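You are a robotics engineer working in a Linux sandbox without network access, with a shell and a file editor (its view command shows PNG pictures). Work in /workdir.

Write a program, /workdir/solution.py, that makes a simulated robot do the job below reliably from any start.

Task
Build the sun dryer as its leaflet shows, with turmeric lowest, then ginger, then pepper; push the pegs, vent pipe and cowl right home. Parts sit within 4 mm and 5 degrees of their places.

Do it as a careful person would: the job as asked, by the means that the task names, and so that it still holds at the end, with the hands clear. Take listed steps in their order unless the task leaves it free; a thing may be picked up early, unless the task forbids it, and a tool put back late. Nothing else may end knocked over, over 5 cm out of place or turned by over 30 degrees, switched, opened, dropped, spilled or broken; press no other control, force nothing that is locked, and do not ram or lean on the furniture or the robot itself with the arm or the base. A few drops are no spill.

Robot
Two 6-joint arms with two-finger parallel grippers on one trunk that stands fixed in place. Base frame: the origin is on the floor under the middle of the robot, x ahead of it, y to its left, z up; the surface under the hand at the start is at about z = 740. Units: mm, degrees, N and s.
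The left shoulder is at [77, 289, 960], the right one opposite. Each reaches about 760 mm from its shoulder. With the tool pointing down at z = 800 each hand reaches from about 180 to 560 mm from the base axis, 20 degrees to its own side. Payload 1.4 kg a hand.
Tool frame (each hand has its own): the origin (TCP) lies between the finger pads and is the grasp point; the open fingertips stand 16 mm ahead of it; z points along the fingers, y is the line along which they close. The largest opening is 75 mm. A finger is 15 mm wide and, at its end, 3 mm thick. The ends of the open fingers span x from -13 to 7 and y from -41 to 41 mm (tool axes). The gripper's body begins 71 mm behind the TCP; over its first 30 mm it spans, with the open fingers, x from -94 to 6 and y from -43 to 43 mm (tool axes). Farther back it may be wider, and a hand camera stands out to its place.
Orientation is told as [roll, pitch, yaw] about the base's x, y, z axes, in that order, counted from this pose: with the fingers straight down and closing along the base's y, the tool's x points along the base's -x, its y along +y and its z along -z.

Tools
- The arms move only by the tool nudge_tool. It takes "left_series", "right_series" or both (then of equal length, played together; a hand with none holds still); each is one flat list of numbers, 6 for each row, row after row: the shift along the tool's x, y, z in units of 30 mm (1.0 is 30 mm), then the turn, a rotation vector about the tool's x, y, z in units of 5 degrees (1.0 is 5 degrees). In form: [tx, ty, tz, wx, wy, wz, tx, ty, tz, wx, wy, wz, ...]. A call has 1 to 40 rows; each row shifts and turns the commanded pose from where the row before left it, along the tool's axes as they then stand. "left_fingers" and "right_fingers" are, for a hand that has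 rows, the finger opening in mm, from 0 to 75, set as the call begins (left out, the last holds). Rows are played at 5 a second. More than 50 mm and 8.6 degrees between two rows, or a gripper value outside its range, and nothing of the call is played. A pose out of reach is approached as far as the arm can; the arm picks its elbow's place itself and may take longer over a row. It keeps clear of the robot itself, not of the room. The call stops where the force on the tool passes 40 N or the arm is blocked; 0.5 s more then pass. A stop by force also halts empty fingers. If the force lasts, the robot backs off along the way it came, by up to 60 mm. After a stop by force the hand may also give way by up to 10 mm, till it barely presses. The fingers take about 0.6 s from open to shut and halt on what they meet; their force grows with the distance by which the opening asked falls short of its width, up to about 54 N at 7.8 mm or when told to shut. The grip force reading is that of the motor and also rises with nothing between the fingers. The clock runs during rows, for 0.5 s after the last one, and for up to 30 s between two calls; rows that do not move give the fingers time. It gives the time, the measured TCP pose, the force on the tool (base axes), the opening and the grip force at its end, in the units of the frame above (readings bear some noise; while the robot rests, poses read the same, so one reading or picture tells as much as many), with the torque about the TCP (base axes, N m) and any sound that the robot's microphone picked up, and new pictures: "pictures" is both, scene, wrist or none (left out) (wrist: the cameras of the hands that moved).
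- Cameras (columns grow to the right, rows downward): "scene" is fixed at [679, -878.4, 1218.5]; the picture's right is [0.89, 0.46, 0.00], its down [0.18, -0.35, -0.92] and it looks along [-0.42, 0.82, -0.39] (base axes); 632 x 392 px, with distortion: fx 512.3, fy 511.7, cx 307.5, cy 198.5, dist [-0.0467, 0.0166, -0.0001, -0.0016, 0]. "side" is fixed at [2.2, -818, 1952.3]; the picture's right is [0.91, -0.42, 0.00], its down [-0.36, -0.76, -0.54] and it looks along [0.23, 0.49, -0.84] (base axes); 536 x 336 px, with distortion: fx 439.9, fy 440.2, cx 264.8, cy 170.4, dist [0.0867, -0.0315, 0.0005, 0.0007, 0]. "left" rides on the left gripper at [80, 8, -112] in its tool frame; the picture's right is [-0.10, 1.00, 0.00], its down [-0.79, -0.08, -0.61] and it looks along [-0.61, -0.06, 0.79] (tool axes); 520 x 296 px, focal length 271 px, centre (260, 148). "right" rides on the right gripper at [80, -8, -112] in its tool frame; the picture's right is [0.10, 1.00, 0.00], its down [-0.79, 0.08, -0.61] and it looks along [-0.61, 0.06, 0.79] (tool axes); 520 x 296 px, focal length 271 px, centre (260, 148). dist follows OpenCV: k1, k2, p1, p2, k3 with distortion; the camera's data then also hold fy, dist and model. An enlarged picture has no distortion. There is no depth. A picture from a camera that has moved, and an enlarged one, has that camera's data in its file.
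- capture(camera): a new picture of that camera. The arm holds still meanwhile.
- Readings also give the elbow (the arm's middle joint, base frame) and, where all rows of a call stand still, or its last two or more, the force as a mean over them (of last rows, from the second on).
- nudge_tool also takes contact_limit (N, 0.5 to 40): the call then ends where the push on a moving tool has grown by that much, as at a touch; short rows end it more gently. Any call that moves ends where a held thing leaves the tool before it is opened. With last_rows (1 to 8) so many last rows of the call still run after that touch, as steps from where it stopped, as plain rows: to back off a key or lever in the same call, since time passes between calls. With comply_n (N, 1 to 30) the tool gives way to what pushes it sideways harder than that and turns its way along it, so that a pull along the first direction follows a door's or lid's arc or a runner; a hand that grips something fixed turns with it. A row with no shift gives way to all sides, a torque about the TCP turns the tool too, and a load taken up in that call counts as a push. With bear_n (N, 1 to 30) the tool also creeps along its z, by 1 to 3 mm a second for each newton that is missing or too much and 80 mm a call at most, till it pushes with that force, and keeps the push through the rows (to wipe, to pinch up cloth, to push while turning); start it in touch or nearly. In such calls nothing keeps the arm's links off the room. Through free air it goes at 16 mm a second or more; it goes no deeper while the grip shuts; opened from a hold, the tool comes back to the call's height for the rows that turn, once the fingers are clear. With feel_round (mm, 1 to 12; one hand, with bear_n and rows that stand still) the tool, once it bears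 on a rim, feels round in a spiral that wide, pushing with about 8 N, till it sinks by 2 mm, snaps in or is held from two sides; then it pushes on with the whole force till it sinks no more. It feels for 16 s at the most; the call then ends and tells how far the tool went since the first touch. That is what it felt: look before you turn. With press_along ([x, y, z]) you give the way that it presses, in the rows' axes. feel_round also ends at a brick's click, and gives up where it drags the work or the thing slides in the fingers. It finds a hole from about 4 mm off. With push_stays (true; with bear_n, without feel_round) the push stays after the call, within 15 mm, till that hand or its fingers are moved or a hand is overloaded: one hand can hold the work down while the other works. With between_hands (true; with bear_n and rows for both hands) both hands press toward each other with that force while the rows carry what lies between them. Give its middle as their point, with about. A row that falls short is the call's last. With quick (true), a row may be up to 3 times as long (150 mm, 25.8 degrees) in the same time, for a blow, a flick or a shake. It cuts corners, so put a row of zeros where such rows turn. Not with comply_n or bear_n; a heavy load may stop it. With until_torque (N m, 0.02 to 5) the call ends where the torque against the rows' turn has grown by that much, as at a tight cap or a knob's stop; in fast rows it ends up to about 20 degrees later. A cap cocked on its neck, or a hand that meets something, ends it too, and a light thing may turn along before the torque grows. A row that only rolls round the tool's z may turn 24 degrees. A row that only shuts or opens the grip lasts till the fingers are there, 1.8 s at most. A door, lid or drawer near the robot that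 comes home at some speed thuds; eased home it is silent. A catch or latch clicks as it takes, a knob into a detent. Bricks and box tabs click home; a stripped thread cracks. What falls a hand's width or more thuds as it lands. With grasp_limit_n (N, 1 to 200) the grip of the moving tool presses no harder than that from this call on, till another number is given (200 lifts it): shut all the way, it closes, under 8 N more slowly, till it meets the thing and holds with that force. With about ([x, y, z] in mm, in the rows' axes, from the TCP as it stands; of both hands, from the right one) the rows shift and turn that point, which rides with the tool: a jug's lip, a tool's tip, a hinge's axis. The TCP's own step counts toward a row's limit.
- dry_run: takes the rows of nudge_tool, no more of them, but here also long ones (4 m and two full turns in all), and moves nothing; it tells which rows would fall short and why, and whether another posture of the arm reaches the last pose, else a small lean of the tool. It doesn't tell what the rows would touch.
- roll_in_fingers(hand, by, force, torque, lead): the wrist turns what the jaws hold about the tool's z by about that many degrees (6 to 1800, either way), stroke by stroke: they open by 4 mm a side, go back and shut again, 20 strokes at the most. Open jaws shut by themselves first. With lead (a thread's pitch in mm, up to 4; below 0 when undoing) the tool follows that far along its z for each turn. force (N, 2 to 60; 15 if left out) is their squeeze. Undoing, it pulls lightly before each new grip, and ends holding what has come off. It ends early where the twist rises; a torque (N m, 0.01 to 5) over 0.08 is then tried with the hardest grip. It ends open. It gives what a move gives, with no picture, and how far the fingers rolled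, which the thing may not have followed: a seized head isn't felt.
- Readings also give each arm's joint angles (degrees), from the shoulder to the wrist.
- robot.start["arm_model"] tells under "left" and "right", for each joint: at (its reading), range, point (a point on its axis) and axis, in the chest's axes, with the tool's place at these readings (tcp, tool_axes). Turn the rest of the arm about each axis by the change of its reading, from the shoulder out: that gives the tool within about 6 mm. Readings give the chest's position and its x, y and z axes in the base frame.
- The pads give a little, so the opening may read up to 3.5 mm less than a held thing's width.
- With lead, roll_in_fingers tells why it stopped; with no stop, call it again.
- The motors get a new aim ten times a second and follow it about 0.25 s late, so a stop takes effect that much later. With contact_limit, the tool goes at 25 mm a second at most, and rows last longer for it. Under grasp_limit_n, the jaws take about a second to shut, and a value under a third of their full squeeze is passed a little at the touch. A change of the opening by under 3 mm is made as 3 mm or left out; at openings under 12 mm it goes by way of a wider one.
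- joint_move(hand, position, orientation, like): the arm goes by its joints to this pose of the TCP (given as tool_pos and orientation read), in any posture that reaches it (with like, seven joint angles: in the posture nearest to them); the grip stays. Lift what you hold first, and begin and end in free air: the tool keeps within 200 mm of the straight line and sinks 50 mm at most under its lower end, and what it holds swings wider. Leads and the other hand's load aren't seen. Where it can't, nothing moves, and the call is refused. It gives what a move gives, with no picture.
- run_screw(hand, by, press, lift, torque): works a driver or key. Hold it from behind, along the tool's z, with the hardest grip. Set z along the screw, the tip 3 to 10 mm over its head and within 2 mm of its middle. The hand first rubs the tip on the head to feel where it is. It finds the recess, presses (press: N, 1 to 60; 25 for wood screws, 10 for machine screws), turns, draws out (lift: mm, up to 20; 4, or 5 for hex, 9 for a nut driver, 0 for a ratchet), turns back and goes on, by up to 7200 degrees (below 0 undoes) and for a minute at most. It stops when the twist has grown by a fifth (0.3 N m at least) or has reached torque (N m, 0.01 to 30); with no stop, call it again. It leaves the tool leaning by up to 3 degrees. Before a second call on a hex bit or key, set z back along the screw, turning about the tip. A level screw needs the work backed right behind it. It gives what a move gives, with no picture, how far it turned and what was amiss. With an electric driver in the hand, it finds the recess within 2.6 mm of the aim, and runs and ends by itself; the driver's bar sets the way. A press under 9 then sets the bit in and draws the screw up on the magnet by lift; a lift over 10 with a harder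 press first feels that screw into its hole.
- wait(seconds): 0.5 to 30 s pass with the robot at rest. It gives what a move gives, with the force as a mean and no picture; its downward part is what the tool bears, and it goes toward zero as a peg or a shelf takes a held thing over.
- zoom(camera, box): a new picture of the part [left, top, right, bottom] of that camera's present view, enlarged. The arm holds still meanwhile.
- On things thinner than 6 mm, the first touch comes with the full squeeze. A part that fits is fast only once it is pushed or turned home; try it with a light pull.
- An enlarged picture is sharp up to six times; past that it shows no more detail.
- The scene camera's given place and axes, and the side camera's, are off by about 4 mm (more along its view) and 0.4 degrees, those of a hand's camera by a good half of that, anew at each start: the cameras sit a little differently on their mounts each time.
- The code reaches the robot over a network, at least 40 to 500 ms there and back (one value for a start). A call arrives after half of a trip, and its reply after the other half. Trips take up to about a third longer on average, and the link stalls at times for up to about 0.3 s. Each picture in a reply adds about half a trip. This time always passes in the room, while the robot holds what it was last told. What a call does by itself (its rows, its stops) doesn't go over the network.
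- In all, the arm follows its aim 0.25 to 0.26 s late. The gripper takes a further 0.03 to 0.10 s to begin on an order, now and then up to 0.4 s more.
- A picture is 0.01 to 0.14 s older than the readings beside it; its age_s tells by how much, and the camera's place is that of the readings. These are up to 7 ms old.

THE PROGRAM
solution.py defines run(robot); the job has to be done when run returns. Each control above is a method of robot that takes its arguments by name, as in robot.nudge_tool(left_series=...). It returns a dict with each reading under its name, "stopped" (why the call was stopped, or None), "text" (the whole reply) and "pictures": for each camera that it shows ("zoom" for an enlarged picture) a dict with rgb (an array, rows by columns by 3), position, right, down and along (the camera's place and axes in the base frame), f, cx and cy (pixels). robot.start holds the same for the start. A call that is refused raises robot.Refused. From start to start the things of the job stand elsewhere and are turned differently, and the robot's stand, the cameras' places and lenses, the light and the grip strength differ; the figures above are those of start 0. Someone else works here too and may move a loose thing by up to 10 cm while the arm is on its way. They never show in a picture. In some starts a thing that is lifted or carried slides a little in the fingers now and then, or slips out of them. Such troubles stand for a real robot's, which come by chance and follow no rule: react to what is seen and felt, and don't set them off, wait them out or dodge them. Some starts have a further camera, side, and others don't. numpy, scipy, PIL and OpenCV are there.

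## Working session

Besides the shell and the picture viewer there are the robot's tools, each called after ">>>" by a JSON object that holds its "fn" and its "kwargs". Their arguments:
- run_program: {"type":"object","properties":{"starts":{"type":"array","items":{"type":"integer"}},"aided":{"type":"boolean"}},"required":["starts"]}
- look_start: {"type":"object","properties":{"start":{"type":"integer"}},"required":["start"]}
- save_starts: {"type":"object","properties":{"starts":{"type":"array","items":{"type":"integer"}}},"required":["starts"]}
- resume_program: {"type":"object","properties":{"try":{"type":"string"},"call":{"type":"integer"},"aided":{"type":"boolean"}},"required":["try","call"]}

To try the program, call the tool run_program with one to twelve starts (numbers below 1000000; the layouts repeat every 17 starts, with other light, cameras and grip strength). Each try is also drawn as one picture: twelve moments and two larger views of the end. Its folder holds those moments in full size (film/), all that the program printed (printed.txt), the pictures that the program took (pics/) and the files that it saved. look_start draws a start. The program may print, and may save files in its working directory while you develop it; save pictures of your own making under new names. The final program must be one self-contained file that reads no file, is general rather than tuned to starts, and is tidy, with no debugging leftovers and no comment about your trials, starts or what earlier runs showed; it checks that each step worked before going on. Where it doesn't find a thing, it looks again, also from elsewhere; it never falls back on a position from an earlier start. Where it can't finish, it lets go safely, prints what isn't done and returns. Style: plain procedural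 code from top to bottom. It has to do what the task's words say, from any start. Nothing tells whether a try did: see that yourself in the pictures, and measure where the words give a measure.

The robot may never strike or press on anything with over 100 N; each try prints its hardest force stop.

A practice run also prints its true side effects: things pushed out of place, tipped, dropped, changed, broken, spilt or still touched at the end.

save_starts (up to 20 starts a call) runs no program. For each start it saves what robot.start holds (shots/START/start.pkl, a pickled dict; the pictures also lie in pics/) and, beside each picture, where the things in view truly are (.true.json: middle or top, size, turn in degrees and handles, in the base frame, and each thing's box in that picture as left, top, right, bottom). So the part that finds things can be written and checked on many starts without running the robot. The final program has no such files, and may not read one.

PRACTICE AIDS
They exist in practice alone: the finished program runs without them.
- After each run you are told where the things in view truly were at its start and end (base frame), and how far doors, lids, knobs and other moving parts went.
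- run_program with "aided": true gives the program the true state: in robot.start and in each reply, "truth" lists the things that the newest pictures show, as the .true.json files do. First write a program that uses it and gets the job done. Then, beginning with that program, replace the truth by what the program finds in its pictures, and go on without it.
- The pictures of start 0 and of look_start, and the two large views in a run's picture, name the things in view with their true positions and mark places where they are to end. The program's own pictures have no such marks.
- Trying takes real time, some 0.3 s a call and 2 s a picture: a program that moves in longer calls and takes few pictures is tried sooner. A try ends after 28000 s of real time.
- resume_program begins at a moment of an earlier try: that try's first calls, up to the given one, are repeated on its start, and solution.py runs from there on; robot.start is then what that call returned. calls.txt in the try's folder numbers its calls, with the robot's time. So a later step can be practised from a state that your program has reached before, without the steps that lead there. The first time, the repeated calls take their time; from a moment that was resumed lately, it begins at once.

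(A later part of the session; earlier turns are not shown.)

```bash
cd /workdir; cat src/40_vision.py src/45_looking.py src/50_finding.py
```

```text
# ---------------------------------------------------------------- fitting models to pictures

LIGHT_AND_HUE = np.array([[0.33, 0.34, 0.33], [1.0, 0.0, -1.0]], np.float32).T
HAND_MODELS = {}


def make_picture(camera, data):
    """A picture without distortion, with the state of the arms when it was taken."""
    rgb = np.ascontiguousarray(data['rgb'])
    if 'dist' in data:
        K = np.array([[data['f'], 0, data['cx'] - 0.5], [0, data['fy'], data['cy'] - 0.5], [0, 0, 1]])
        square = K.copy()
        square[1, 1] = data['f']
        rgb = cv2.undistort(rgb, K, np.asarray(data['dist'], float), None, square)
    return dict(camera=camera, eye='eye ' + camera, rgb=rgb, f=data['f'], cx=data['cx'], cy=data['cy'],
                size=rgb.shape[1::-1], state=dict(W['state']))


def layer(picture, key):
    """Filtered versions of a picture; only those of the last one used are kept."""
    if W.get('layers', {}).get('of') is not picture:
        smooth = cv2.GaussianBlur(picture['rgb'].astype(np.float32), (0, 0), 0.6)
        W['layers'] = {'of': picture, 'smooth': smooth, 'log': np.log(smooth + 20)}
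    layers = W['layers']
    if key not in layers:
        blurred = cv2.GaussianBlur(layers['log'] @ LIGHT_AND_HUE, (0, 0), key)
        slopes = np.dstack([cv2.Sobel(blurred, -1, 1, 0), cv2.Sobel(blurred, -1, 0, 1)]) * (key + 0.4) * 0.31
        layers[key] = slopes
    return layers[key]


def sample(image, uv, method=cv2.INTER_LINEAR, border=cv2.BORDER_CONSTANT):
    uv = uv.astype(np.float32)
    return cv2.remap(image, uv[..., 0], uv[..., 1], method, borderMode=border)


def project(lens, points):
    return points[..., :2] / np.maximum(points[..., 2:], 1) * lens['f'] + (lens['cx'] - 0.5, lens['cy'] - 0.5)


def rays_through(lens, uv):
    return np.column_stack([(uv - (lens['cx'] - 0.5, lens['cy'] - 0.5)) / lens['f'], np.ones(len(uv))])


def within(lens, uv, margin):
    return (uv > margin).all(-1) & (uv < np.subtract(lens['size'], margin + 1)).all(-1)


def cast(solids, rays, shrink=0.0, faces=True):
    """Depth, material and normal where rays from the origin meet a list of (model, pose)."""
    depth, material, normal = np.full(len(rays), np.inf), np.zeros(len(rays), int), np.zeros((len(rays), 3))
    unit = rays / np.linalg.norm(rays, axis=1)[:, None]
    for model, T in solids:
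        middle = apply(T, model['middle'])[0]
        near = np.flatnonzero(middle @ middle - np.maximum(unit @ middle, 0) ** 2 < model['radius'] ** 2)
        if not len(near):
            continue
        normals = model['planes'][:, :3] @ T[:3, :3].T
        heights = (normals @ T[:3, 3] - model['planes'][:, 3] - shrink).astype(np.float32)
        slopes = rays[near].astype(np.float32) @ normals.T.astype(np.float32) + np.float32(1e-12)
        cuts = heights / slopes
        entries = np.where(slopes < 0, cuts, -np.inf)
        entry = np.maximum.reduceat(entries, model['first'], 1)
        entry[(entry > np.minimum.reduceat(np.where(slopes > 0, cuts, np.inf), model['first'], 1)) | (entry <= 0)] = np.inf
        solid, hit = entry.argmin(1), entry.min(1)
        first = hit < depth[near]
        depth[near[first]] = hit[first]
        if faces:
            material[near[first]] = model['materials'][solid[first]]
            normal[near[first]] = normals[np.where(model['owner'] == solid[first, None], entries[first], -np.inf).argmax(1)]
    return depth, material, normal


def stage(camera, leave_out=()):
    """All that may hide something from a camera, in the camera's frame."""
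    to_camera = inv(pose('eye ' + camera))
    solids = [(model_of(name), to_camera @ pose(name)) for name in W['things'] if name not in leave_out]
    solids.append((SLAB_MODEL, to_camera))
    balls = []
    for hand in HANDS:
        gap = round(W['state'][hand]['gap'])
        if gap not in HAND_MODELS:
            HAND_MODELS[gap] = hand_model(gap)
        solids.append((HAND_MODELS[gap], to_camera @ pose(hand)))
        if hand != camera:
            centres, radii = arm_balls(hand, true_joints(hand))
            balls.append(np.column_stack([apply(to_camera, centres), radii]))
    return dict(solids=solids, balls=np.vstack(balls), up=to_camera[:3, 2], to_camera=to_camera)


def behind_balls(points, balls):
    distance = np.linalg.norm(points, axis=1)
    along = np.clip(points @ balls[:, :3].T / distance[:, None], 0, distance[:, None])
    return ((balls[:, :3] ** 2).sum(1) - 2 * along * (points @ balls[:, :3].T) / distance[:, None] + along ** 2
            < balls[:, 3] ** 2).any(1)


def in_sight(points, solids, balls):
    depth = cast(solids, points / points[:, 2:], 0.04, False)[0]
    return (depth > points[:, 2] - 0.02) & ~behind_balls(points, balls)


def subset(samples, keep):
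    return {key: values[keep] for key, values in samples.items()}


def edge_samples(lens, model, T, scene, count=450):
    """Points along those edges of a model that should show, with the step in colour expected across them."""
    corners = apply(T, model['corners'])
    edges = model['edges'][(corners[model['edges'], 2] > 15).all(1)]
    a, b = project(lens, corners[edges[:, 0]]), project(lens, corners[edges[:, 1]])
    length = np.linalg.norm(b - a, axis=1)
    pitch = np.clip(np.minimum(length, 500).sum() / count / 3, 2.5, 9)
    number = np.where(length > 1, np.clip(np.round(length / pitch), 1, 150), 0).astype(int)
    edge = np.repeat(np.arange(len(edges)), number)
    part = ((np.arange(len(edge)) - np.repeat(np.cumsum(number) - number, number) + 0.5) / number[edge])[:, None]
    points = model['corners'][edges[edge, 0]] * (1 - part) + model['corners'][edges[edge, 1]] * part
    direction = (b - a)[edge] / length[edge, None]
    samples = dict(point=points, uv=project(lens, apply(T, points)), normal=direction[:, ::-1] * (-1, 1),
                   weight=np.minimum(length[edge] / number[edge] / min(pitch, 4), 1))
    samples = subset(samples, within(lens, samples['uv'], 3))
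    solids = scene['solids'] + [(model, T)]
    samples = subset(samples, in_sight(apply(T, samples['point']), solids, scene['balls']))
    sides = []
    for offset in (-0.8, 0.8):
        rays = rays_through(lens, samples['uv'] + offset * samples['normal'])
        depth, material, normal = cast(solids, rays)
        normal[np.isinf(depth)] = scene['up']
        light = 0.55 + 0.45 * np.maximum(normal @ scene['up'], -0.2)
        sides.append((rays * np.minimum(depth, 1e4)[:, None], material, normal, LOG_COLOURS[material] + np.log(light)[:, None]))
    (point0, material0, normal0, colour0), (point1, material1, normal1, colour1) = sides
    samples['step'] = colour1 - colour0
    gap = np.abs(((point1 - point0) * normal0).sum(1))
    samples['worth'] = samples['weight'] * np.clip(np.linalg.norm(samples['step'], axis=1), 0.1, 0.6) / 0.6
    return subset(samples, (material0 != material1) | ((normal0 * normal1).sum(1) < 0.9) | (gap > 4))


def sample_slopes(lens, samples, T):
    """How far each sample moves across its edge (px) for a twist of the model."""
    points, normal = apply(T, samples['point']), samples['normal']
    g = lens['f'] / points[:, 2:] * np.column_stack([normal, -(normal * points[:, :2]).sum(1) / points[:, 2]]) @ T[:3, :3]
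    return np.hstack([g, np.cross(samples['point'], g)])


def nearby_edges(picture, samples, reach):
    """For each sample, the offsets of the picture's edges across it and how well each suits the expected step."""
    offsets = np.arange(-reach - 1, reach + 1.01, 0.5)
    across = samples['uv'][:, None] + offsets[:, None] * samples['normal'][:, None]
    along = (samples['normal'][:, ::-1] * (1, -1))[:, None]
    colours = sum(sample(layer(picture, 'smooth'), across + k * along, cv2.INTER_CUBIC, cv2.BORDER_REPLICATE)
                  for k in (-1.3, 0, 1.3)) / 3
    steps = colours[:, 2:] - colours[:, :-2]
    size = np.linalg.norm(steps, axis=2)
    before, here, after = size[:, :-2], size[:, 1:-1], size[:, 2:]
    place = offsets[2:-2] + 0.25 * (before - after) / np.minimum(before - 2 * here + after, -1e-6)
    steps = (steps / (colours[:, 1:-1] + 20))[:, 1:-1]
    strength, expected = np.linalg.norm(steps, axis=2), np.linalg.norm(samples['step'], axis=1)[:, None]
    likeness = (steps * samples['step'][:, None]).sum(2) / (strength * expected + 1e-6)
    sure = np.clip(expected / 0.5, 0, 1)
    suits = strength ** 2 / (strength ** 2 + (0.03 + 0.06 * sure) ** 2) * (1 - 0.85 * sure * (1 - np.clip(0.3 + likeness, 0, 1)))
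    suits *= (here > before) & (here >= after)
    best = np.argsort(-suits, 1)[:, :4]
    return np.take_along_axis(place, best, 1), np.take_along_axis(suits, best, 1)


def agreement(picture, samples, poses, blur):
    """How well the picture's slopes, blurred, agree with the samples, for each of many poses."""
    slopes = sample(layer(picture, blur), project(picture, apply(poses, samples['point'])))
    expected = samples['step'] @ LIGHT_AND_HUE
    expected /= np.linalg.norm(expected, axis=1)[:, None] + 0.1
    expected = np.hstack([expected * samples['normal'][:, :1], expected * samples['normal'][:, 1:]]).astype(np.float32)
    return np.tanh(np.einsum('hnc,nc->hn', slopes, expected) / 0.3) @ samples['worth'] / samples['worth'].sum()


def search_poses(picture, samples, T, cov):
    """A few poses within the covariance that suit the picture, found from coarse to fine."""
    samples = subset(samples, RNG.permutation(len(samples['uv']))[:200])
    J = sample_slopes(picture, samples, T)
    metric, info = J.T @ J / len(J), np.linalg.inv(cov)
    width = np.sqrt(np.trace(metric @ cov))
    tries = RNG.standard_normal((int(np.clip(60 * width, 300, 1500)), 6)) @ np.linalg.cholesky(cov).T
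    tries[0] = 0
    for blur in [b for b in (8, 8, 5, 5, 3, 3, 2, 2, 1.2, 1.2) if b < max(0.6 * width, 1.3)]:
        score = agreement(picture, samples, T @ from_twist(tries), blur) - 0.004 * ((tries @ info) * tries).sum(1)
        tries, best = tries[np.argsort(-score)[:200]], []
        while len(tries) and len(best) < 15:
            best.append(tries[0])
            tries = tries[(((tries - best[-1]) @ metric) * (tries - best[-1])).sum(1) > blur ** 2 / 2]
        best = np.array(best)
        steps = RNG.standard_normal((300, 6)) @ np.linalg.cholesky(np.linalg.inv(info + 4 * metric / blur ** 2)).T
        tries = np.vstack([best, best[(len(best) * RNG.random(300) ** 2).astype(int)] + steps])
    return T @ from_twist(best[:2])


def refine(picture, samples, T, expected, cov, widths):
    """Moves a pose until its edges lie on the picture's. Gives the pose, the share that matches and the normal equations."""
    samples = dict(samples, uv=project(picture, apply(T, samples['point'])))
    place, suits = nearby_edges(picture, samples, int(2 * widths[0] + 1))
    J, prior, x = sample_slopes(picture, samples, T), np.linalg.inv(cov), np.zeros(6)
    home = prior @ to_twist(inv(T) @ expected)
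    for width in widths:
        share = suits * np.exp(-0.5 * ((place - (J @ x)[:, None]) / width) ** 2)
        total = share.sum(1)
        weight = samples['weight'] * total / (total + 0.15) / max(width, 1.0) ** 2
        info, pull = (J.T * weight) @ J, J.T @ (weight * (share * place).sum(1) / (total + 1e-12))
        x = np.linalg.solve(info + prior, pull + home)
    match = np.minimum(share.max(1) / 0.5, 1) @ samples['worth'] / samples['worth'].sum()
    return dict(pose=T @ from_twist(x), match=match, info=info, pull=pull - info @ x, worth=samples['worth'].sum())


def fit_model(picture, model, T, cov, scene, least=12):
    """The best fit of a model near a pose in the camera, or None where too little of it shows."""
    samples = edge_samples(picture, model, T, scene)
    if samples['worth'].sum() < least:
        return None
    J = sample_slopes(picture, samples, T)
    width = np.sqrt(np.trace(J.T @ J @ cov) / len(J))
    starts = [T] + (list(search_poses(picture, samples, T, cov)) if width > 1.5 else [])
    fits = [refine(picture, samples, start, T, cov, (1.6, 1.4, 1.2, 1.0, 0.9, 0.8)) for start in starts]
    fit = max(fits, key=lambda f: f['match'])
    if np.abs(J @ to_twist(inv(T) @ fit['pose'])).max() > 2.5:
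        samples = edge_samples(picture, model, fit['pose'], scene)
        if samples['worth'].sum() < least:
            return None
    return dict(refine(picture, samples, fit['pose'], T, cov, (1.0, 0.8, 0.7, 0.7, 0.7)), width=width)


def fit_thing(picture, name, least=12):
    T, G = relative(name, picture['eye'])
    cov = G @ W['P'] @ G.T + without_spin(name, spread(0.25, 0.05))
    return fit_model(picture, model_of(name), T, cov, stage(picture['camera'], [name]), least)


def accept(picture, name, fit):
    """Hands a fit to the filter, allowing for the errors of the model itself."""
    T = fit['pose']
    sight = T[:3, :3].T @ T[:3, 3]
    floor = spread(0.15, 0.07)
    floor[:3, :3] += np.outer(sight, sight) * (0.15 / model_of(name)['radius']) ** 2
    fuse(name, picture['eye'], T, fit['info'], fit['pull'], floor)
# ---------------------------------------------------------------- looking

GOOD_MATCH = 0.62


def outline(name):
    corners = model_of(name)['corners']
    return apply(pose(name), box(*np.column_stack([corners.min(0), corners.max(0)]).ravel()))


def snapshot(camera, points=None):
    """A new picture; with points in the world, enlarged to the part that shows them. None if they are out of view."""
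    lens = W['cameras'][camera]
    size = np.array(lens['size'], float)
    if points is not None:
        uv = project(lens, apply(inv(pose('eye ' + camera)), points))
        low, high = np.clip(uv.min(0) - 6, 0, size), np.clip(uv.max(0) + 6, 0, size)
        if (high - low).min() < 10:
            return None
        part = size * max(((high - low) / size).max(), 1 / 6)
        if part[0] < 0.85 * size[0]:
            corner = np.clip((low + high - part) / 2, 0, size - part)
            reply = control('zoom', camera=camera, box=np.round(np.r_[corner, corner + part]).astype(int).tolist())
            return make_picture(camera, reply['pictures']['zoom'])
    return make_picture(camera, control('capture', camera=camera)['pictures'][camera])


def study(picture, names):
    """Fits things to a picture, the best known first. Gives the match of each that should show."""
    matches = {}
    note_picture(picture, names)  # DEV
    for name in sorted(names, key=lambda name: doubt(name, picture['eye'])) if picture else ():
        fit = fit_thing(picture, name)
        if fit:
            matches[name] = fit['match']
            note_fit(picture, name, fit)  # DEV
            if fit['match'] > GOOD_MATCH:
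                accept(picture, name, fit)
    return matches


def study_together(pictures, name, spreads):
    """Fits one thing to several pictures. It tries each picture first, and each added covariance, till all fit well."""
    before, results = (W['x'], W['P']), []
    for (k, cov), first in itertools.product(enumerate(spreads), range(len(pictures))):
        W['x'], W['P'] = before[0].copy(), before[1].copy()
        loosen(name, cov)
        matches = [m for picture in pictures[first:] + pictures[:first] for m in study(picture, [name]).values()]
        results.append((np.sum(matches) - 0.06 * k, matches, W['x'], W['P']))
        if min(matches, default=1) > 0.75:
            break
    _, matches, W['x'], W['P'] = max(results, key=lambda result: result[0], default=(0, [], *before))
    return matches


def share_seen(camera, points, leave_out):
    scene = stage(camera, leave_out)
    points = apply(scene['to_camera'], points)
    shown = (points[:, 2] > 20) & within(W['cameras'][camera], project(W['cameras'][camera], points), 5)
    return in_sight(points[shown], scene['solids'], scene['balls']).sum() / len(points)


def find_view(hand, points, leave_out, distances):
    """Joint angles from which a hand's camera sees many of the points, or None."""
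    eye, count, state = W['nodes']['eye ' + hand]['pose'], 600, W['state'][hand]
    T = (turn('z', RNG.uniform(0, 360, count)) @ turn('y', RNG.uniform(0, 70, count))
         @ turn('z', RNG.uniform(0, 360, count)) @ DOWN @ eye)
    distance = RNG.uniform(*distances, count)
    T[:, :3, 3] = points.mean(0) - distance[:, None] * (T[:, :3, :3] @ (0, -0.26, 0.97))
    q = joints_for(hand, T @ inv(eye))
    usable = (joint_room(hand, q) > 4) & (clearance(hand, q, gripper_balls(state['gap']), obstacles(hand)) > 28)
    effort = distance / 1500 + np.linalg.norm((q - true_joints(hand)) * JOINT_WEIGHTS, axis=1) / 1500
    errors, scores = true_joints(hand) - state['q'], {}
    for k in np.flatnonzero(usable)[:25]:
        W['state'][hand] = dict(q=q[k] - errors, play=0.0, gap=state['gap'])
        scores[k] = share_seen(hand, points, leave_out) - effort[k]
    W['state'][hand] = state
    return q[max(scores, key=scores.get)] if scores else None
# ---------------------------------------------------------------- finding things on the bench

MAP_CORNER, MAP_SIZE = np.array([130.0, -660.0]), np.array([690, 1320])  # the part of the bench that is searched
POOR_MATCH, FAIR_MATCH, SURE_MATCH = 0.35, 0.55, 0.72
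# How materials look against the bare bench (lightness, red over blue, red over green, roughness), and the spread.
SHADES = {'table': ((-0.03, 0, 0, 0.03), (0.2, 0.06, 0.04, 0.25)), 'paper': ((0, 0.05, 0.04, 0), (0.35, 0.08, 0.05, 1)),
          'slate': ((-0.62, -0.04, 0.01, 0), (0.25, 0.06, 0.04, 1)), 'black': ((-1, 0, 0.02, 0), (0.35, 0.09, 0.05, 1)),
          'pine': ((-0.25, 0.36, 0.15, 0), (0.55, 0.12, 0.05, 1)), 'teak': ((-0.55, 0.56, 0.31, 0), (0.45, 0.18, 0.08, 1)),
          'peg': ((-0.62, 0.18, 0.18, 0), (0.3, 0.12, 0.09, 1)), 'metal': ((-0.1, -0.01, 0.01, 0.22), (0.45, 0.06, 0.04, 0.1))}
SPICES = {'turmeric': (-0.38, 0.45, 0.27), 'ginger': (-0.26, 0.2, 0.07), 'pepper': (-0.64, 0.02, 0)}


def revisit(picture):
    """Puts the arms' states back to what they were for a picture."""
    for hand in HANDS:
        set_state(hand, picture['state'][hand])


def open_pixels(picture, leave_out):
    """Where a picture shows the map's part of the bench and nothing that is known, and those points of the bench."""
    revisit(picture)
    scene, small = stage(picture['camera'], leave_out), np.array(picture['size']) // 4
    rays = rays_through(picture, (np.indices(small).T.reshape(-1, 2) + 0.5) * picture['size'] / small - 0.5)
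    eye = inv(scene['to_camera'])
    points = rays * ((eye[2, 3] - TABLE) / np.maximum(-rays @ eye[2, :3], 1e-3))[:, None]
    hidden = np.isfinite(cast(scene['solids'], rays, 0, False)[0]) | behind_balls(points, scene['balls'])
    shown = cv2.erode((~hidden & (rays @ eye[2, :3] < -0.1)).reshape(small[::-1]).astype(np.uint8), np.ones((3, 3)))
    return shown > 0, apply(eye, points).reshape(*small[::-1], 3)


def shades(picture, shown, points):
    """Each pixel's colour against that of the bare bench, whose shading is fitted as a smooth surface."""
    colours = layer(picture, 'log') @ np.array([[0.33, 1, 1], [0.34, 0, -1], [0.33, -1, 0]], np.float32)
    small = cv2.resize(colours, shown.shape[::-1], interpolation=cv2.INTER_AREA)
    u, v = np.meshgrid(np.linspace(-1, 1, shown.shape[1]), np.linspace(-1, 1, shown.shape[0]))
    terms = np.dstack([np.ones_like(u), u, v, u * u, u * v, v * v])
    bench = shown & (np.abs(points[..., 0] - 410) < 220) & (np.abs(points[..., 1]) < 560)
    if bench.sum() < 100:
        return None
    values, basis = small[bench], terms[bench]
    pale = values[values[:, 0] - values[:, 1] >= np.median(values[:, 0] - values[:, 1])]
    fit = np.outer(np.eye(6)[0], np.median(pale, 0))
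    for _ in range(4):
        weights = np.exp(-0.5 * (((values - basis @ fit) / (0.12, 0.04, 0.03)) ** 2).sum(1))
        fit = np.linalg.solve((basis.T * weights) @ basis + np.diag([1e-6] + [3] * 5), (basis.T * weights) @ values)
    colours -= cv2.resize((terms @ fit).astype(np.float32), picture['size'])
    light = colours[..., 0]
    roughness = np.sqrt(np.maximum(cv2.blur(light ** 2, (7, 7)) - cv2.blur(light, (7, 7)) ** 2, 0))
    return np.dstack([colours, np.minimum(roughness, 0.3)])


def bench_views(pictures, leave_out=()):
    """For each picture, how much its pixels look like each material, where it counts, and its camera's matrix."""
    views = []
    for picture in pictures:
        shown, points = open_pixels(picture, leave_out)
        if picture.get('shades') is None:
            picture['shades'] = shades(picture, shown, points)
        if picture['shades'] is not None:
            K = np.array([[picture['f'], 0, picture['cx'] - 0.5], [0, picture['f'], picture['cy'] - 0.5], [0, 0, 1]])
            views.append(dict(shades=picture['shades'], matrix=K @ inv(pose(picture['eye']))[:3],
                              shown=cv2.resize(shown.astype(np.float32), picture['size'])))
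    return views


def material_map(views, material, height, cell, unseen=0.1):
    """How much each cell of the bench's map looks like a material at a height, from 0 to 1, in the views that show it."""
    mean, deviation = np.array(SHADES[material], np.float32)
    rows, columns = (MAP_SIZE // cell).tolist()
    cells = np.array([[0, cell, MAP_CORNER[0]], [cell, 0, MAP_CORNER[1]], [0, 0, TABLE + height], [0, 0, 1]])
    total = np.zeros((rows, columns, 2), np.float32) + np.float32((0.5 * unseen, 0.5))
    for view in views:
        if material not in view:
            likeness = np.exp(-0.5 * np.square((view['shades'] - mean) / deviation) @ np.ones(4, np.float32))
            view[material] = np.dstack([likeness * view['shown'], view['shown']])
        total += cv2.warpPerspective(view[material], view['matrix'] @ cells, (columns, rows),
                                     flags=cv2.INTER_LINEAR | cv2.WARP_INVERSE_MAP)
    return total[..., 0] / total[..., 1]


def stencils(model, rest, cell):
    """What a resting thing shows from above, with the bench around it: for each material, a mask for each height."""
    side = 3 * (2 * int((np.linalg.norm(apply(rest, model['corners'])[:, :2], axis=1).max() + 12) / cell) + 3)
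    points = (np.indices((side, side)).reshape(2, -1).T - (side - 1) / 2) * cell / 3
    depth, material, _ = cast([(model, shift(z=5000) @ turn('x', 180) @ rest)],
                              np.column_stack([points * (1, -1) / 5000, np.ones(len(points))]))
    bare = np.isinf(depth)
    level = np.round((5000 - np.minimum(depth, 5000)) / (4 * cell)) * 4 * cell
    away = cv2.distanceTransform(bare.reshape(side, side).astype(np.uint8), cv2.DIST_L2, 3).ravel() * cell / 3
    areas = {name: (away > 2) & (away < 12) if name == 'table' else material == MATERIALS.index(name) for name in SHADES}
    return {name: {height: np.float32((area & (level == height)).reshape(side // 3, 3, -1, 3).sum((1, 3)) / area.sum())
                   for height in np.unique(level[area])} for name, area in areas.items() if area.sum() > 0.02 * (~bare).sum()}


def candidates(views, kind, rest, count):
    """The poses on the bench where the views' colours best suit a thing, with their scores."""
    model = MODELS[kind]
    cell, step = (6, 6) if model['radius'] > 100 else (3, 6) if model['radius'] > 50 else (2, 15)
    layers = [[(material_map(views, material, height, cell), mask) for height, mask in masks.items()]
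              for material, masks in stencils(model, rest, cell).items()]
    side, best, yaws = len(layers[0][0][1]), np.zeros(MAP_SIZE // cell), np.zeros(MAP_SIZE // cell)
    for yaw in range(0, (1, 360, 180)[model['turns']] if abs(rest[2, 2]) > 0.99 else 360, step):
        spin = cv2.getRotationMatrix2D(((side - 1) / 2,) * 2, yaw, 1)
        shares = [sum(cv2.filter2D(image, -1, cv2.warpAffine(mask, spin, (side, side))) for image, mask in parts) for parts in layers]
        score = np.prod(shares, 0)
        yaws[score > best] = yaw
        best = np.maximum(best, score)
    found = []
    for _ in range(count):
        at = np.unravel_index(best.argmax(), best.shape)
        found.append((shift(*(MAP_CORNER + cell * np.array(at)), TABLE) @ turn('z', yaws[at]) @ rest, best[at] ** (1 / len(layers))))
        cv2.circle(best, (int(at[1]), int(at[0])), int(12 / cell) + 3, 0, -1)
    return found


def study_stored(pictures, name):
    """Fits a thing to earlier pictures in turn. Gives its mean match, counted down where few of them show it."""
    matches = []
    for picture in pictures:
        revisit(picture)
        matches += study(picture, [name]).values()
    return np.sum(sorted(matches)[-3:]) / (min(len(matches), 3) + 0.25)


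def by_sight(pictures, name):
    """The pictures that show a thing, those with the most of it first."""
    worths = []
    for picture in pictures:
        revisit(picture)
        samples = edge_samples(picture, model_of(name), relative(name, picture['eye'])[0], stage(picture['camera'], [name]), 100)
        worths.append(samples['weight'].sum())
    return [pictures[k] for k in np.argsort(worths)[::-1] if worths[k] > 4]


def find(name, pictures, rests):
    """Searches stored pictures for a thing in the given rest poses. Tells whether it was found."""
    now, kind = dict(state=dict(W['state'])), KIND[name]
    put(name, None, np.eye(4), np.eye(6))
    views, before, results = bench_views(pictures), (W['x'], W['P']), []
    for place, _ in sorted([found for rest in rests for found in candidates(views, kind, rest, 6)], key=lambda found: -found[1]):
        for T in lookalikes(name, place):
            W['x'], W['P'] = before[0].copy(), before[1].copy()
            put(name, None, T, level_spread(name, T, 3 + model_of(name)['radius'] / 12, 6))
            shown = by_sight(pictures, name)
            results.append((study_stored(shown[:4], name), W['x'], W['P'], W['nodes'][name], shown[4:]))
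            log('   candidate', name, T[:2, 3], heading(T), results[-1][0])  # DEV
        if max(result[0] for result in results) > SURE_MATCH:
            break
    match, W['x'], W['P'], W['nodes'][name], others = max(results, key=lambda result: result[0])
    if match > FAIR_MATCH:
        study_stored(others, name)
        W['things'].append(name)
    else:
        W['x'], W['P'] = before
    revisit(now)
    return match > FAIR_MATCH


def name_trays(pictures, names):
    """Tells trays that have just been found apart by the colour of their contents."""
    now, colours = dict(state=dict(W['state'])), {name: [np.zeros(4)] for name in names}
    inside = np.array([(x, y, 5.0) for x in range(-45, 46, 6) for y in range(-27, 28, 6)])
    for picture, name in itertools.product([picture for picture in pictures if picture.get('shades') is not None], names):
        revisit(picture)
        scene, points = stage(picture['camera'], [name]), apply(relative(name, picture['eye'])[0], inside)
        uv = project(picture, points)
        shown = within(picture, uv, 2) & (points[:, 2] > 20) & in_sight(points, scene['solids'], scene['balls'])
        colours[name] += list(sample(picture['shades'], uv[None])[0, shown])
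    revisit(now)
    log('   trays', {name: np.mean(colours[name], 0) for name in names})  # DEV
    order = min(itertools.permutations(names), key=lambda order: sum(
        np.square((np.mean(colours[seen], 0)[:3] - SPICES[name]) * (1, 2, 3)).sum() for name, seen in zip(names, order)))
    W['nodes'].update(zip(names, [W['nodes'][seen] for seen in order]))


def note_bench(pictures):
    """Notes the outline of the bare bench, and boxes around what stands on it and is no part of the job."""
    now, views = dict(state=dict(W['state'])), bench_views(pictures)
    revisit(now)
    bare = cv2.erode(np.uint8(material_map(views, 'table', 0, 3) > 0.6), np.ones((5, 5)))
    corners = cv2.convexHull(cv2.findNonZero(bare))
    W['bench'] = ConvexHull(MAP_CORNER + 3 * corners[:, 0, ::-1]).equations
    strange, W['unseen'] = cv2.erode(cv2.fillConvexPoly(np.zeros_like(bare), corners, 1), np.ones((21, 21)), borderValue=0), []
    for low, high in ((0, 35), (45, 120)):
        strange = cv2.morphologyEx(strange & (material_map(views, 'table', low, 3, 1.0) < 0.45), cv2.MORPH_OPEN, np.ones((4, 4)))
        for column, row, columns, rows, _ in cv2.connectedComponentsWithStats(strange)[2][1:]:
            (x0, y0), (x1, y1) = MAP_CORNER + 3 * np.array([(row - 1, column - 1), (row + rows, column + columns)])
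            W['unseen'].append((x0, x1, y0, y1, 0, TABLE + high, 0))
```

```bash
cd /workdir; cat src/60_plan.py src/65_sites.py
```

```text
# ---------------------------------------------------------------- clearance

SLAB = (-90, 157, -425, 425, 783, 850)  # the shelf that the arms stand on
SLAB_MODEL = make_model([('robot', box(*SLAB))], [SLAB])
ROOM = [SLAB + (0,), (-200, 1000, -1500, 1500, 0, TABLE, 0), (850, 1000, -1500, 1500, 0, 2000, 0)]
ARM_BALLS = ((0, [(0, 0, -70, 50), (10, 0, -10, 55)]),
             (1, [(0, 0, z, 38) for z in (60, 110, 160, 210)] + [(0, 0, 264, 52)]),
             (2, [(x, 0, 60, 38) for x in (30, 75, 120, 165, 205)] + [(245, 0, 60, 46)]),
             (3, [(35, 0, 40, 40), (74, 0, 40, 44)]),
             (5, [(-44, 0, -170, 38), (-44, 0, -135, 34), (-44, 0, -105, 36), (-76, 0, -100, 20), (86, 0, -122, 27)]
              + [(x, 0, -123, 15) for x in (-5, 13, 31, 49, 67)]))
PARK = np.array([-35.0, -10, 85, 70, 90, 0])
TRAVEL_ROOM = 16.0
JOINT_WEIGHTS = np.array([1, 1, 1, 0.6, 0.5, 0.35])


def arm_balls(hand, q):
    """Centres and radii of the balls that stand for an arm, down to its gripper's body."""
    frames = link_frames(hand, q, pose('mount ' + hand))
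    centres = [apply(frames[link], np.array(balls)[:, :3]) for link, balls in ARM_BALLS]
    return np.concatenate(centres, -2), np.array([ball[3] for _, balls in ARM_BALLS for ball in balls], float)


def gripper_balls(gap):
    """Balls (x, y, z, radius) that stand for the fingers and their guide, in the tool's frame."""
    balls = [(-60, 13, -52, 13), (-83, 13, -60, 12)]
    for z in (14.5, 10, 4, -3, -11, -20, -31, -47):
        front, radius = np.interp(z, (-37, 16), (-45, -5)), np.interp(z, (-59, -37, 16), (27, 20, 3)) / 2
        balls += [(x, radius, z, radius) for x in np.linspace(front + radius, 7 - radius, 3)]
    balls = np.array(balls) + (0, gap / 2, 0, 0)
    guide = [(x, y, -76, 19) for x in (-80, -56, -32, -8) for y in (12, 34 + gap / 4)]
    balls = np.vstack([balls, guide])
    return np.vstack([balls, balls * (1, -1, 1, 1)])


def load_balls(name, T):
    """Small balls over the outline of a thing that has the pose T."""
    points = []
    for limits in model_of(name)['boxes']:
        low, high, inset = limits[0:6:2] + 3, limits[1:6:2] - 3, 0.2 * limits[6] * np.array([1, 1, 0])
        points += itertools.product(*[np.linspace(a, b, int(np.ceil(max(b - a - 5, 0) / 26)) + 1)
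                                      for a, b in zip(low + inset, high - inset)])
    return np.column_stack([apply(T, points), np.full(len(points), 3.0)])


def thing_boxes(name, T):
    return [(T, limits, 0.0) for limits in model_of(name)['boxes']]


def obstacles(hand, leave_out=(), other_arm=True):
    """What a hand must keep clear of, as (frame, limits, padding)."""
    found = [(np.eye(4), np.array(limits, float), 0.0) for limits in ROOM + W['unseen']]
    for name in W['things']:
        if name not in leave_out:
            found += thing_boxes(name, pose(name))
    other = OTHER[hand]
    q = true_joints(other) if other_arm else PARK
    centres, radii = arm_balls(other, q)
    found += [(shift(*centre), np.zeros(7), radius + 15) for centre, radius in zip(centres, radii)]
    tool = link_frames(other, q, pose('mount ' + other))[5]
    return found + [(tool, np.array([-90, 5, -55, 55, -90, 10, 0.0]), 15.0)]


def gaps_to(centres, radii, boxes):
    """For each set of balls (N, K, 3), the least distance to the boxes, up to 40 mm."""
    least = np.full(len(centres), 40.0)
    if not len(centres):
        return least
    centres = centres.astype(np.float32)
    low, high = centres.min(0) - radii[:, None] - 40, centres.max(0) + radii[:, None] + 40
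    for T, limits, padding in boxes:
        half = (limits[1:6:2] - limits[0:6:2]) / 2
        middle, extent = apply(T, limits[0:6:2] + half)[0], np.abs(T[:3, :3]) @ half + padding
        near = ((low < middle + extent) & (high > middle - extent)).all(1)
        if near.any():
            beyond = np.abs((centres[:, near] - middle.astype(np.float32)) @ T[:3, :3].astype(np.float32))
            beyond = np.maximum(beyond - (half - limits[6] * np.array([1, 1, 0])).astype(np.float32), 0)
            across = np.maximum(np.hypot(beyond[..., 0], beyond[..., 1]) - limits[6], 0)
            least = np.minimum(least, (np.hypot(across, beyond[..., 2]) - radii[near]).min(1) - padding)
    return least


def joints_for(hand, T):
    return solve_joints(hand, T, pose('mount ' + hand))


def tool_at(hand, q):
    return link_frames(hand, q, pose('mount ' + hand))[5]


def joint_room(hand, q):
    """Degrees to the nearest joint limit; negative out of reach."""
    both = np.stack([q, q - W['x'][W['arms'][hand]][:6]])
    return np.nan_to_num(np.minimum(both - JOINT_MIN, JOINT_MAX - both).min(-1).min(0), nan=-99)


def clearance(hand, q, balls, boxes, least_room=0):
    """Least distance (mm) of an arm, with the given balls on its tool, from the boxes and from itself; -99 out of reach."""
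    result = np.full(len(q), -99.0)
    reached = np.flatnonzero(joint_room(hand, q) > least_room)
    for part in np.array_split(reached, len(reached) // 400 + 1):
        arm, radii = arm_balls(hand, q[part])
        centres = np.concatenate([arm, apply(tool_at(hand, q[part]), balls[:, :3])], 1)
        radii = np.r_[radii + 3, balls[:, 3]]
        outer = np.r_[19, np.arange(25, len(radii), 5)]
        own = np.linalg.norm(centres[:, outer, None] - arm[:, None, :12], axis=-1) - radii[outer, None] - radii[:12]
        result[part] = np.minimum(gaps_to(centres[:, 2:], radii[2:], boxes), own.min((1, 2), initial=40))
    return result


# ---------------------------------------------------------------- paths

def leg_is_free(hand, a, b, ends, balls, boxes, upright, narrow):
    """Whether the straight way in joint space is clear; within narrow (mm) of the path's ends, their own room will do."""
    q = np.linspace(a, b, int(np.linalg.norm((b - a) * JOINT_WEIGHTS) / 1.2) + 3)
    tool = tool_at(hand, q)
    if upright is not None and (tool[:, 2, :3] @ upright).min() < np.cos(np.radians(9)):
        return False
    need = np.min([room - 0.7 + 0.12 * np.maximum(np.linalg.norm(tool[:, :3, 3] - at, axis=1) - narrow, 0) for at, room in ends], 0)
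    most = min(TRAVEL_ROOM, 4 + 0.06 * np.linalg.norm(ends[0][0] - ends[1][0]))
    return (clearance(hand, q, balls, boxes, -20) > np.minimum(need, most)).all()


def sample_stops(hand, start, goal, upright, count, wide):
    """Joint angles for possible stops on the way: above and behind both ends, and scattered between them."""
    ends = tool_at(hand, np.array([start, goal]))
    raised = (shift(z=np.array([15, 30, 50, 75, 100, 130, 160.0]))[:, None] @ ends).reshape(-1, 4, 4)
    backed = (ends @ shift(z=-np.array([20, 40, 70.0]))[:, None]).reshape(-1, 4, 4)
    T = tool_at(hand, start + (goal - start) * np.clip(RNG.uniform(-0.4, 1.4, (count, 1)), 0, 1))
    size = wide * RNG.uniform(0.2, 1, (count, 1))
    if upright is None:
        lean = RNG.normal(0, 0.3, (count, 3)) * size
    else:
        lean = np.cross(T[:, :3, :3] @ upright, (0, 0, 1))
    T[:, :3, :3] = (turn('z', RNG.normal(0, 25, count) * size[:, 0])[:, :3, :3] @ Rotation.from_rotvec(lean).as_matrix()
                    @ T[:, :3, :3])
    T[:, :3, 3] += np.column_stack([RNG.normal(0, 70, (count, 2)), RNG.uniform(-20, 220, count)]) * size
    return joints_for(hand, np.concatenate([raised, backed, T]))


def find_path(hand, start, goal, balls, boxes, upright=None):
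    """Joint angles of the stops of a clear way, or None. upright is a tool direction that has to stay up."""
    rooms = clearance(hand, np.array([start, goal]), balls, boxes, -20)
    if joint_room(hand, goal) < -1 or rooms[1] < -3:
        return None
    ends = list(zip(tool_at(hand, np.array([start, goal]))[:, :3, 3], rooms))
    if leg_is_free(hand, start, goal, ends, balls, boxes, upright, 80 * (np.linalg.norm(ends[0][0] - ends[1][0]) < 80)):
        return [start, goal]
    for count, wide, narrow in ((120, 1.0, 0), (300, 1.0, 40), (400, 1.6, 90)):
        stops = sample_stops(hand, start, goal, upright, count, wide)
        room = clearance(hand, stops, balls, boxes)
        keep = (room > TRAVEL_ROOM + 6) | ((np.arange(len(stops)) < 20) & (room > rooms.min() - 1))
        stops = np.vstack([start, goal, stops[keep & (joint_room(hand, stops) > 1)][:130]])
        lengths = np.linalg.norm((stops[:, None] - stops) * JOINT_WEIGHTS, axis=2) + 12
        lengths[0, 1] = lengths[1, 0] = np.inf
        free, failures = set(), np.zeros(len(stops))
        for _ in range(120):
            total, before = dijkstra(lengths + 3 * (failures[:, None] + failures), indices=1, return_predecessors=True)
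            if np.isinf(total[0]):
                break
            route = [0]
            while route[-1] != 1:
                route.append(before[route[-1]])
            for a, b in zip(route, route[1:]):
                if (a, b) not in free and not leg_is_free(hand, stops[a], stops[b], ends, balls, boxes, upright, narrow):
                    lengths[a, b] = lengths[b, a] = np.inf
                    failures[[a, b]] += 1
                    break
                free.add((a, b))
            else:
                return list(stops[route])
    return None


# ---------------------------------------------------------------- grasps

def grasp_table(points, across, tilts, width, play, bite=10):
    """Tool poses on a thing: the fingers close along its axis `across`, lean about it and reach `bite` past a point.

    Each point comes with a cost; play is the room beside each open finger."""
    poses, costs = [], []
    for (x, y, z, cost), tilt, flip in itertools.product(points, tilts, (0, 180)):
        poses.append(shift(x, y, z) @ turn('z', 90 * (across == 'x')) @ turn('y', tilt) @ turn('z', flip) @ DOWN
                     @ shift(z=bite - 16))
        costs.append(cost + abs(tilt) / 30)
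    return dict(poses=np.array(poses), costs=np.array(costs), widths=np.full(len(poses), width),
                openings=np.full(len(poses), width + 2 * play))


def join_grasps(*tables):
    return {key: np.concatenate([table[key] for table in tables]) for key in tables[0]}


SPINS = turn('z', np.arange(0, 360, 15.0))
PANEL_GRASPS = grasp_table([(x, 0, 124 - depth, abs(x) / 10 + cost) for x in (-54, -36, -18, 0, 18, 36, 54)
                            for depth, cost in ((26, 0), (16, 1.5), (8, 3), (4, 5), (0, 8))], 'y', range(-84, 85, 6), 6, 4)
GRASPS = {
    'side': join_grasps(
        grasp_table([(0, y, z, abs(y) / 8 + (z - 122) / 6) for y in (-8, 0, 8) for z in (122, 134, 146)]
                    + [(0, -40, 113, 8), (0, 40, 113, 8)], 'x', range(-90, 91, 5), 16, 7),
        grasp_table([(0, 0, 140, 8), (0, 0, 146, 10)], 'y', range(-65, 66, 5), 36, 7, 6)),
    'back': PANEL_GRASPS, 'pane': PANEL_GRASPS,
    'tray': grasp_table([(x, -45.7, z, abs(x) / 15 + (z - 12) / 2) for x in range(-48, 49, 12) for z in (12, 14)],
                        'y', range(-48, 49, 6), 6.6, 4, 4),
    'roof': grasp_table([(0, 0, z, z - 20) for z in (20, 22, 24)], 'y', range(0, 46, 5), 38, 7, 6),
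    'peg': grasp_table([(x, 0, z, z + (-10 - x) / 3) for x in (-10, -13) for z in (0, 1.5, 3)],
                       'y', range(-60, 61, 5), 14, 6, 4.5),
    'pipe': grasp_table([(0, 0, z, abs(z - 40) / 4) for z in (34, 40, 45)], 'y', range(0, 91, 5), 29.2, 7, 7),
    'cowl': grasp_table([(0, 0, 17, 0)], 'y', range(0, 66, 5), 48, 7, 8)}
GRASPS['roof'] = join_grasps(*[dict(GRASPS['roof'], poses=spin @ GRASPS['roof']['poses']) for spin in SPINS[:12]])
ALIKE = {'side': np.eye(4)[None], 'back': SPINS[::12], 'pane': SPINS[::12], 'tray': SPINS[::12], 'roof': SPINS[::12],
         'peg': turn('x', np.arange(0, 360, 90.0)), 'pipe': SPINS, 'cowl': SPINS}  # turns that leave a part as it was
# ---------------------------------------------------------------- where things are taken and set

SEATS = {'side': [shift(-80, 0, 20), turn('z', 180) @ shift(-80, 0, 20)], 'back': [shift(0, 58, 20)],
         'pane': [shift(0, -58, 20)], 'turmeric': [shift(z=50)], 'ginger': [shift(z=82)], 'pepper': [shift(z=114)],
         'roof': [shift(z=145)], 'peg': [shift(-88, 0, 164), turn('z', 180) @ shift(-88, 0, 164)],
         'pipe': [shift(z=159)], 'cowl': [shift(z=203.2)]}
SIDES, PANELS, PEGS = ('side 1', 'side 2'), ('back', 'pane'), ('peg 1', 'peg 2')
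PUSH_FITS = PEGS + ('pipe', 'cowl')
STEPS = SIDES + ('back',) + TRAYS + ('pane', 'roof') + PUSH_FITS
# A part's way in, as offsets from its seat: where it is looked at, just before the mouth, just inside it, and on.
INTO_SLOT = [(0, 0, 30), (0, 0, 24), (0, 0, 11)]
INTO_GROOVES = [(0, 0, 135), (0, 0, 129), (0, 0, 115), (0, 0, 80), (0, 0, 40)]
WAYS_IN = {'side': INTO_SLOT, 'back': INTO_GROOVES, 'pane': INTO_GROOVES,
           'tray': [(0, -132, 3), (0, -124, 3), (0, -106, 3), (0, -92, 3), (0, -45, 3), (0, 0, 3)],
           'roof': [(0, 0, 45), (0, 0, 39), (0, 0, 24)], 'peg': [(-36, 0, 16), (-33, 0, 0.5), (-21, 0, 0.5)],
           'pipe': [(0, 0, 24), (0, 0, 18), (0, 0, 5)], 'cowl': [(0, 0, 20), (0, 0, 14), (0, 0, 3)]}
WAYS_OUT = {'tray': [(0, 0, 18), (0, -35, 18), (0, -70, 18)]}  # the empty hand's
RISE = [(0, 0, 18), (0, 0, 42)]


def bench_site(T):
    """A place on the bench, with the offsets that a hand passes with and without the thing."""
    return dict(frame=None, seat=T, pose=T, loaded=np.array([(0, 0, 44.0), (0, 0, 16)]), empty=np.array(RISE, float), cost=0)


def holder_site(seat):
    return dict(bench_site(pose('holder') @ seat), frame='holder', seat=seat, loaded=np.array(INTO_SLOT, float))


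def seat_site(name, home, short=0):
    """A place in the dryer. A peg is let go some way short of its home, where the fingers are clear of the tenon."""
    T = pose('base') @ home @ shift(-short)
    return dict(frame='base', seat=home @ shift(-short), home=home, pose=T, cost=short / 4,
                loaded=np.add(WAYS_IN[KIND[name]], (short, 0, 0)) @ T[:3, :3].T,
                empty=np.array(WAYS_OUT.get(KIND[name], RISE)) @ T[:3, :3].T)


def site_of(name):
    """The site where a thing stands now."""
    if name in W['seated'] and apart(relative(name, 'base')[0], W['seated'][name])[0] < 30:
        return dict(seat_site(name, W['seated'][name]), pose=pose(name))
    if W['nodes'][name]['parent'] == 'holder':
        return dict(holder_site(IN_HOLDER[name]), pose=pose(name))
    return bench_site(pose(name))


def is_taken(name, seat):
    return any(other != name and apart(seat, taken)[0] < 0.5 for other, taken in W['seated'].items())


def target_sites(name, front):
    """Where a part belongs. Of two like seats, the one farther from the robot is filled first."""
    seats = [front @ seat for seat in SEATS.get(name, SEATS.get(KIND[name])) if not is_taken(name, front @ seat)]
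    seats.sort(key=lambda seat: -(pose('base') @ seat)[0, 3])
    if KIND[name] == 'peg':
        return [seat_site(name, seat, short) for seat in seats for short in (8, 14, 19)]
    return [seat_site(name, seat) for seat in seats[:1]]


def stopover_sites(name, count):
    """Free places where a part can be set down to be taken anew."""
    if name in PANELS:
        grooves = [SEATS[panel][0] for panel in PANELS]
        return [holder_site(IN_HOLDER[name])] + [seat_site(name, seat) for seat in grooves if not is_taken(name, seat)]
    T = (shift(RNG.uniform(200, 580, count), RNG.uniform(-480, 480, count), TABLE) @ turn('z', RNG.uniform(0, 360, count))
         @ REST_POSES[KIND[name]][0])
    balls = load_balls(name, np.eye(4))
    centres = apply(T, balls[:, :3])
    on_bench = (centres[..., :2] @ W['bench'][:, :2].T + W['bench'][:, 2]).max((1, 2)) < -15
    boxes = [(np.eye(4), np.array(limits, float), 0.0) for limits in ROOM[:1] + W['unseen']]
    boxes += [b for other in W['things'] if other != name for b in thing_boxes(other, pose(other))]
    gaps = np.where(on_bench, gaps_to(centres, balls[:, 3], boxes), 0)
    return [dict(bench_site(place), cost=(40 - gap) / 2) for place, gap in zip(T, gaps) if gap > 14]


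def reach_at(hand, name, site, poses):
    """Joint angles along a site's ways for each like pose of the thing and each grasp, and the room they leave."""
    offsets = np.vstack([np.zeros(3), site['empty'], site['loaded']])
    q = joints_for(hand, shift(*offsets.T)[:, None, None] @ (site['pose'] @ ALIKE[KIND[name]][:, None] @ poses))
    return q, joint_room(hand, q).min(0)


def rate_grasps(hand, name, site, grasps, boxes, least=0.8):
    """Cost, by like pose and grasp, of handling a thing at a site; infinite where it can't be done."""
    q, room = reach_at(hand, name, site, grasps['poses'])
    gaps = np.where(room > least + 0.7, 40.0, -99.0)
    for k, (width, opening) in itertools.product(range(len(q)), set(zip(grasps['widths'], grasps['openings']))):
        empty, alive = k <= len(site['empty']), (gaps > least) & (grasps['widths'] == width)
        gaps[alive] = np.minimum(gaps[alive], clearance(hand, q[k][alive], gripper_balls(opening if empty else width),
                                                        boxes + (thing_boxes(name, site['pose']) if empty else [])))
    costs = 50 / (np.maximum(room, 0) + 2) + 12 / (np.maximum(gaps - least, 0) + 1) + site['cost']
    return np.where(gaps > least, costs, np.inf)


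def usable_grasps(hand, name, site, grasps, boxes):
    """Those grasps that serve at a site, the best first, with its cost added and turned to the best like pose."""
    grasps = subset(grasps, reach_at(hand, name, site, grasps['poses'])[1].max(0) > 1.5)
    costs = rate_grasps(hand, name, site, grasps, boxes)
    grasps = dict(grasps, costs=grasps['costs'] + costs.min(0), poses=ALIKE[KIND[name]][costs.argmin(0)] @ grasps['poses'])
    return subset(grasps, np.argsort(grasps['costs'])[:np.isfinite(grasps['costs']).sum()])


def transfers(hand, name, grasps, source, boxes, target):
    """Plans for taking a thing at the source with some of the grasps, which all serve at the target."""
    grasps = usable_grasps(hand, name, source, grasps, boxes)
    return [dict(subset(grasps, k), hand=hand, source=source, target=target) for k in range(min(4, len(grasps['costs'])))]


def best_reach(hand, name, grasps, places):
    """For each of many poses of a thing, the most joint room that one of the grasps leaves above it."""
    poses = (ALIKE[KIND[name]][:, None] @ grasps['poses'][:40]).reshape(-1, 4, 4)
    poses = RNG.permutation(poses[(places[0] @ poses)[:, 2, 2] < -0.3])[:40]
    return joint_room(hand, joints_for(hand, shift(z=25) @ places[:, None] @ poses)).max(1, initial=-99)


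def relays(name, source, boxes, endings, later):
    """Plans for bringing a thing to a stopover from which, among the later boxes, an ending (hand, grasps, target) can be had."""
    starts = {hand: usable_grasps(hand, name, source, GRASPS[KIND[name]], boxes[hand]) for hand in HANDS}
    stops = [stop for stop in stopover_sites(name, 4000)[:400] if apart(stop['pose'], source['pose'])[0] > 5]
    if not stops or not endings:
        return []
    places = np.array([stop['pose'] for stop in stops])
    reach = np.minimum(np.max([best_reach(hand, name, starts[hand], places) for hand in HANDS], 0),
                       np.max([best_reach(hand, name, grasps, places) for hand, grasps, _ in endings], 0))
    plans = []
    for k in np.argsort([stop['cost'] for stop in stops] - np.minimum(reach, 20))[:60]:
        firsts = [plan for hand in HANDS for plan in transfers(
            hand, name, usable_grasps(hand, name, stops[k], subset(starts[hand], slice(150)), boxes[hand]),
            source, boxes[hand], stops[k])]
        onward = [plan['costs'] for hand, grasps, target in (endings if firsts else [])
                  for plan in transfers(hand, name, subset(grasps, slice(150)), stops[k], later[hand], target)]
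        plans += [dict(plan, costs=plan['costs'] + min(onward)) for plan in (firsts if onward else [])]
        if len(plans) > 24:
            break
    return plans


def endings_at(name, targets, boxes):
    endings = [(hand, usable_grasps(hand, name, target, GRASPS[KIND[name]], boxes[hand]), target)
               for hand in HANDS for target in targets]
    return [ending for ending in endings if len(ending[1]['costs'])]


def direct_plans(name, source, endings, boxes):
    return [plan for hand, grasps, target in endings for plan in transfers(hand, name, grasps, source, boxes[hand], target)]


def cheapest(plans):
    """The best of some plans; after setbacks, chance has a growing share in the choice."""
    if not plans:
        raise Setback('no grasp was found that serves both where it lies and where it goes')
    return min(plans, key=lambda plan: plan['costs'] * RNG.uniform(1, 1 + 0.1 * W['setbacks']))


def boxes_for(name):
    return {hand: obstacles(hand, [name], False) for hand in HANDS}


def choose_plan(name, front):
    """The hand and grasp with which to take a part: straight to its seat if that can be done, else to a stopover."""
    source, boxes = site_of(name), boxes_for(name)
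    endings = endings_at(name, target_sites(name, front), boxes)
    return cheapest(direct_plans(name, source, endings, boxes) or relays(name, source, boxes, endings, boxes))


def rehearse(front):
    """Goes through the steps in thought. Gives for each what will be in the way, the endings and the cost."""
    kept, steps = {key: W[key].copy() for key in ('x', 'P', 'nodes', 'seated')}, {}
    for name in STEPS:
        boxes, targets = boxes_for(name), target_sites(name, front)
        endings = endings_at(name, targets, boxes)
        detour = (1000 if name == 'pane' else 60) + min([grasps['costs'][0] for _, grasps, _ in endings], default=5000)
        plan = min(direct_plans(name, site_of(name), endings, boxes), key=lambda plan: plan['costs'],
                   default=dict(costs=detour, target=targets[0]))
        steps[name] = dict(boxes=boxes, endings=endings, cost=plan['costs'])
        W['seated'][name] = plan['target']['home']
        put(name, 'base', W['seated'][name], np.eye(6))
    W.update(kept)
    return steps


def finger_depth(poses, x, y, z):
    """How far the deepest of some points on a plane lies inside a finger's outline, for each tool pose."""
    points = apply(inv(poses), np.array(list(itertools.product([x], np.linspace(*y, 7), np.linspace(*z, 7)))))
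    across, along = points[..., 0], points[..., 2]
    return np.minimum(np.minimum(16 - along, 7 - across), 0.8 * (across + 5) + 0.6 * (16 - along)).max(1)


def pinch_poses(count):
    """Tool poses in a peg's seat with one finger behind its head and the other on the tenon, beside its tip; and their costs."""
    lean, tilt, yaw, y, z = RNG.uniform((-75, -14, -20, -10, -4), (75, 14, 20, 10, 10), (count, 5)).T
    poses = (shift(-1, y, z) @ turn('z', yaw) @ turn('y', tilt) @ turn('x', lean) @ turn('z', RNG.choice((-90, 90), count))
             @ DOWN @ shift(z=-16))
    above_roof = apply(poses, box(-5, 7, -24, 24, 16, 16))[..., 2].min(1) + 7
    margins = np.min([finger_depth(poses, -18, (-7, 7), (-7, 7)) - 2, finger_depth(poses, 16, (-18, 18), (-7, 11.5)) - 2, above_roof]
                     + [-finger_depth(poses, x, (-3.5, 3.5), (-3.5, 3.5)) for x in (16, 26)], 0)
    keep = margins > 1.5
    return poses[keep], (np.hypot(tilt, yaw) / 6 + np.abs(lean) / 60 + 10 / np.clip(margins, 1, 3))[keep]
```

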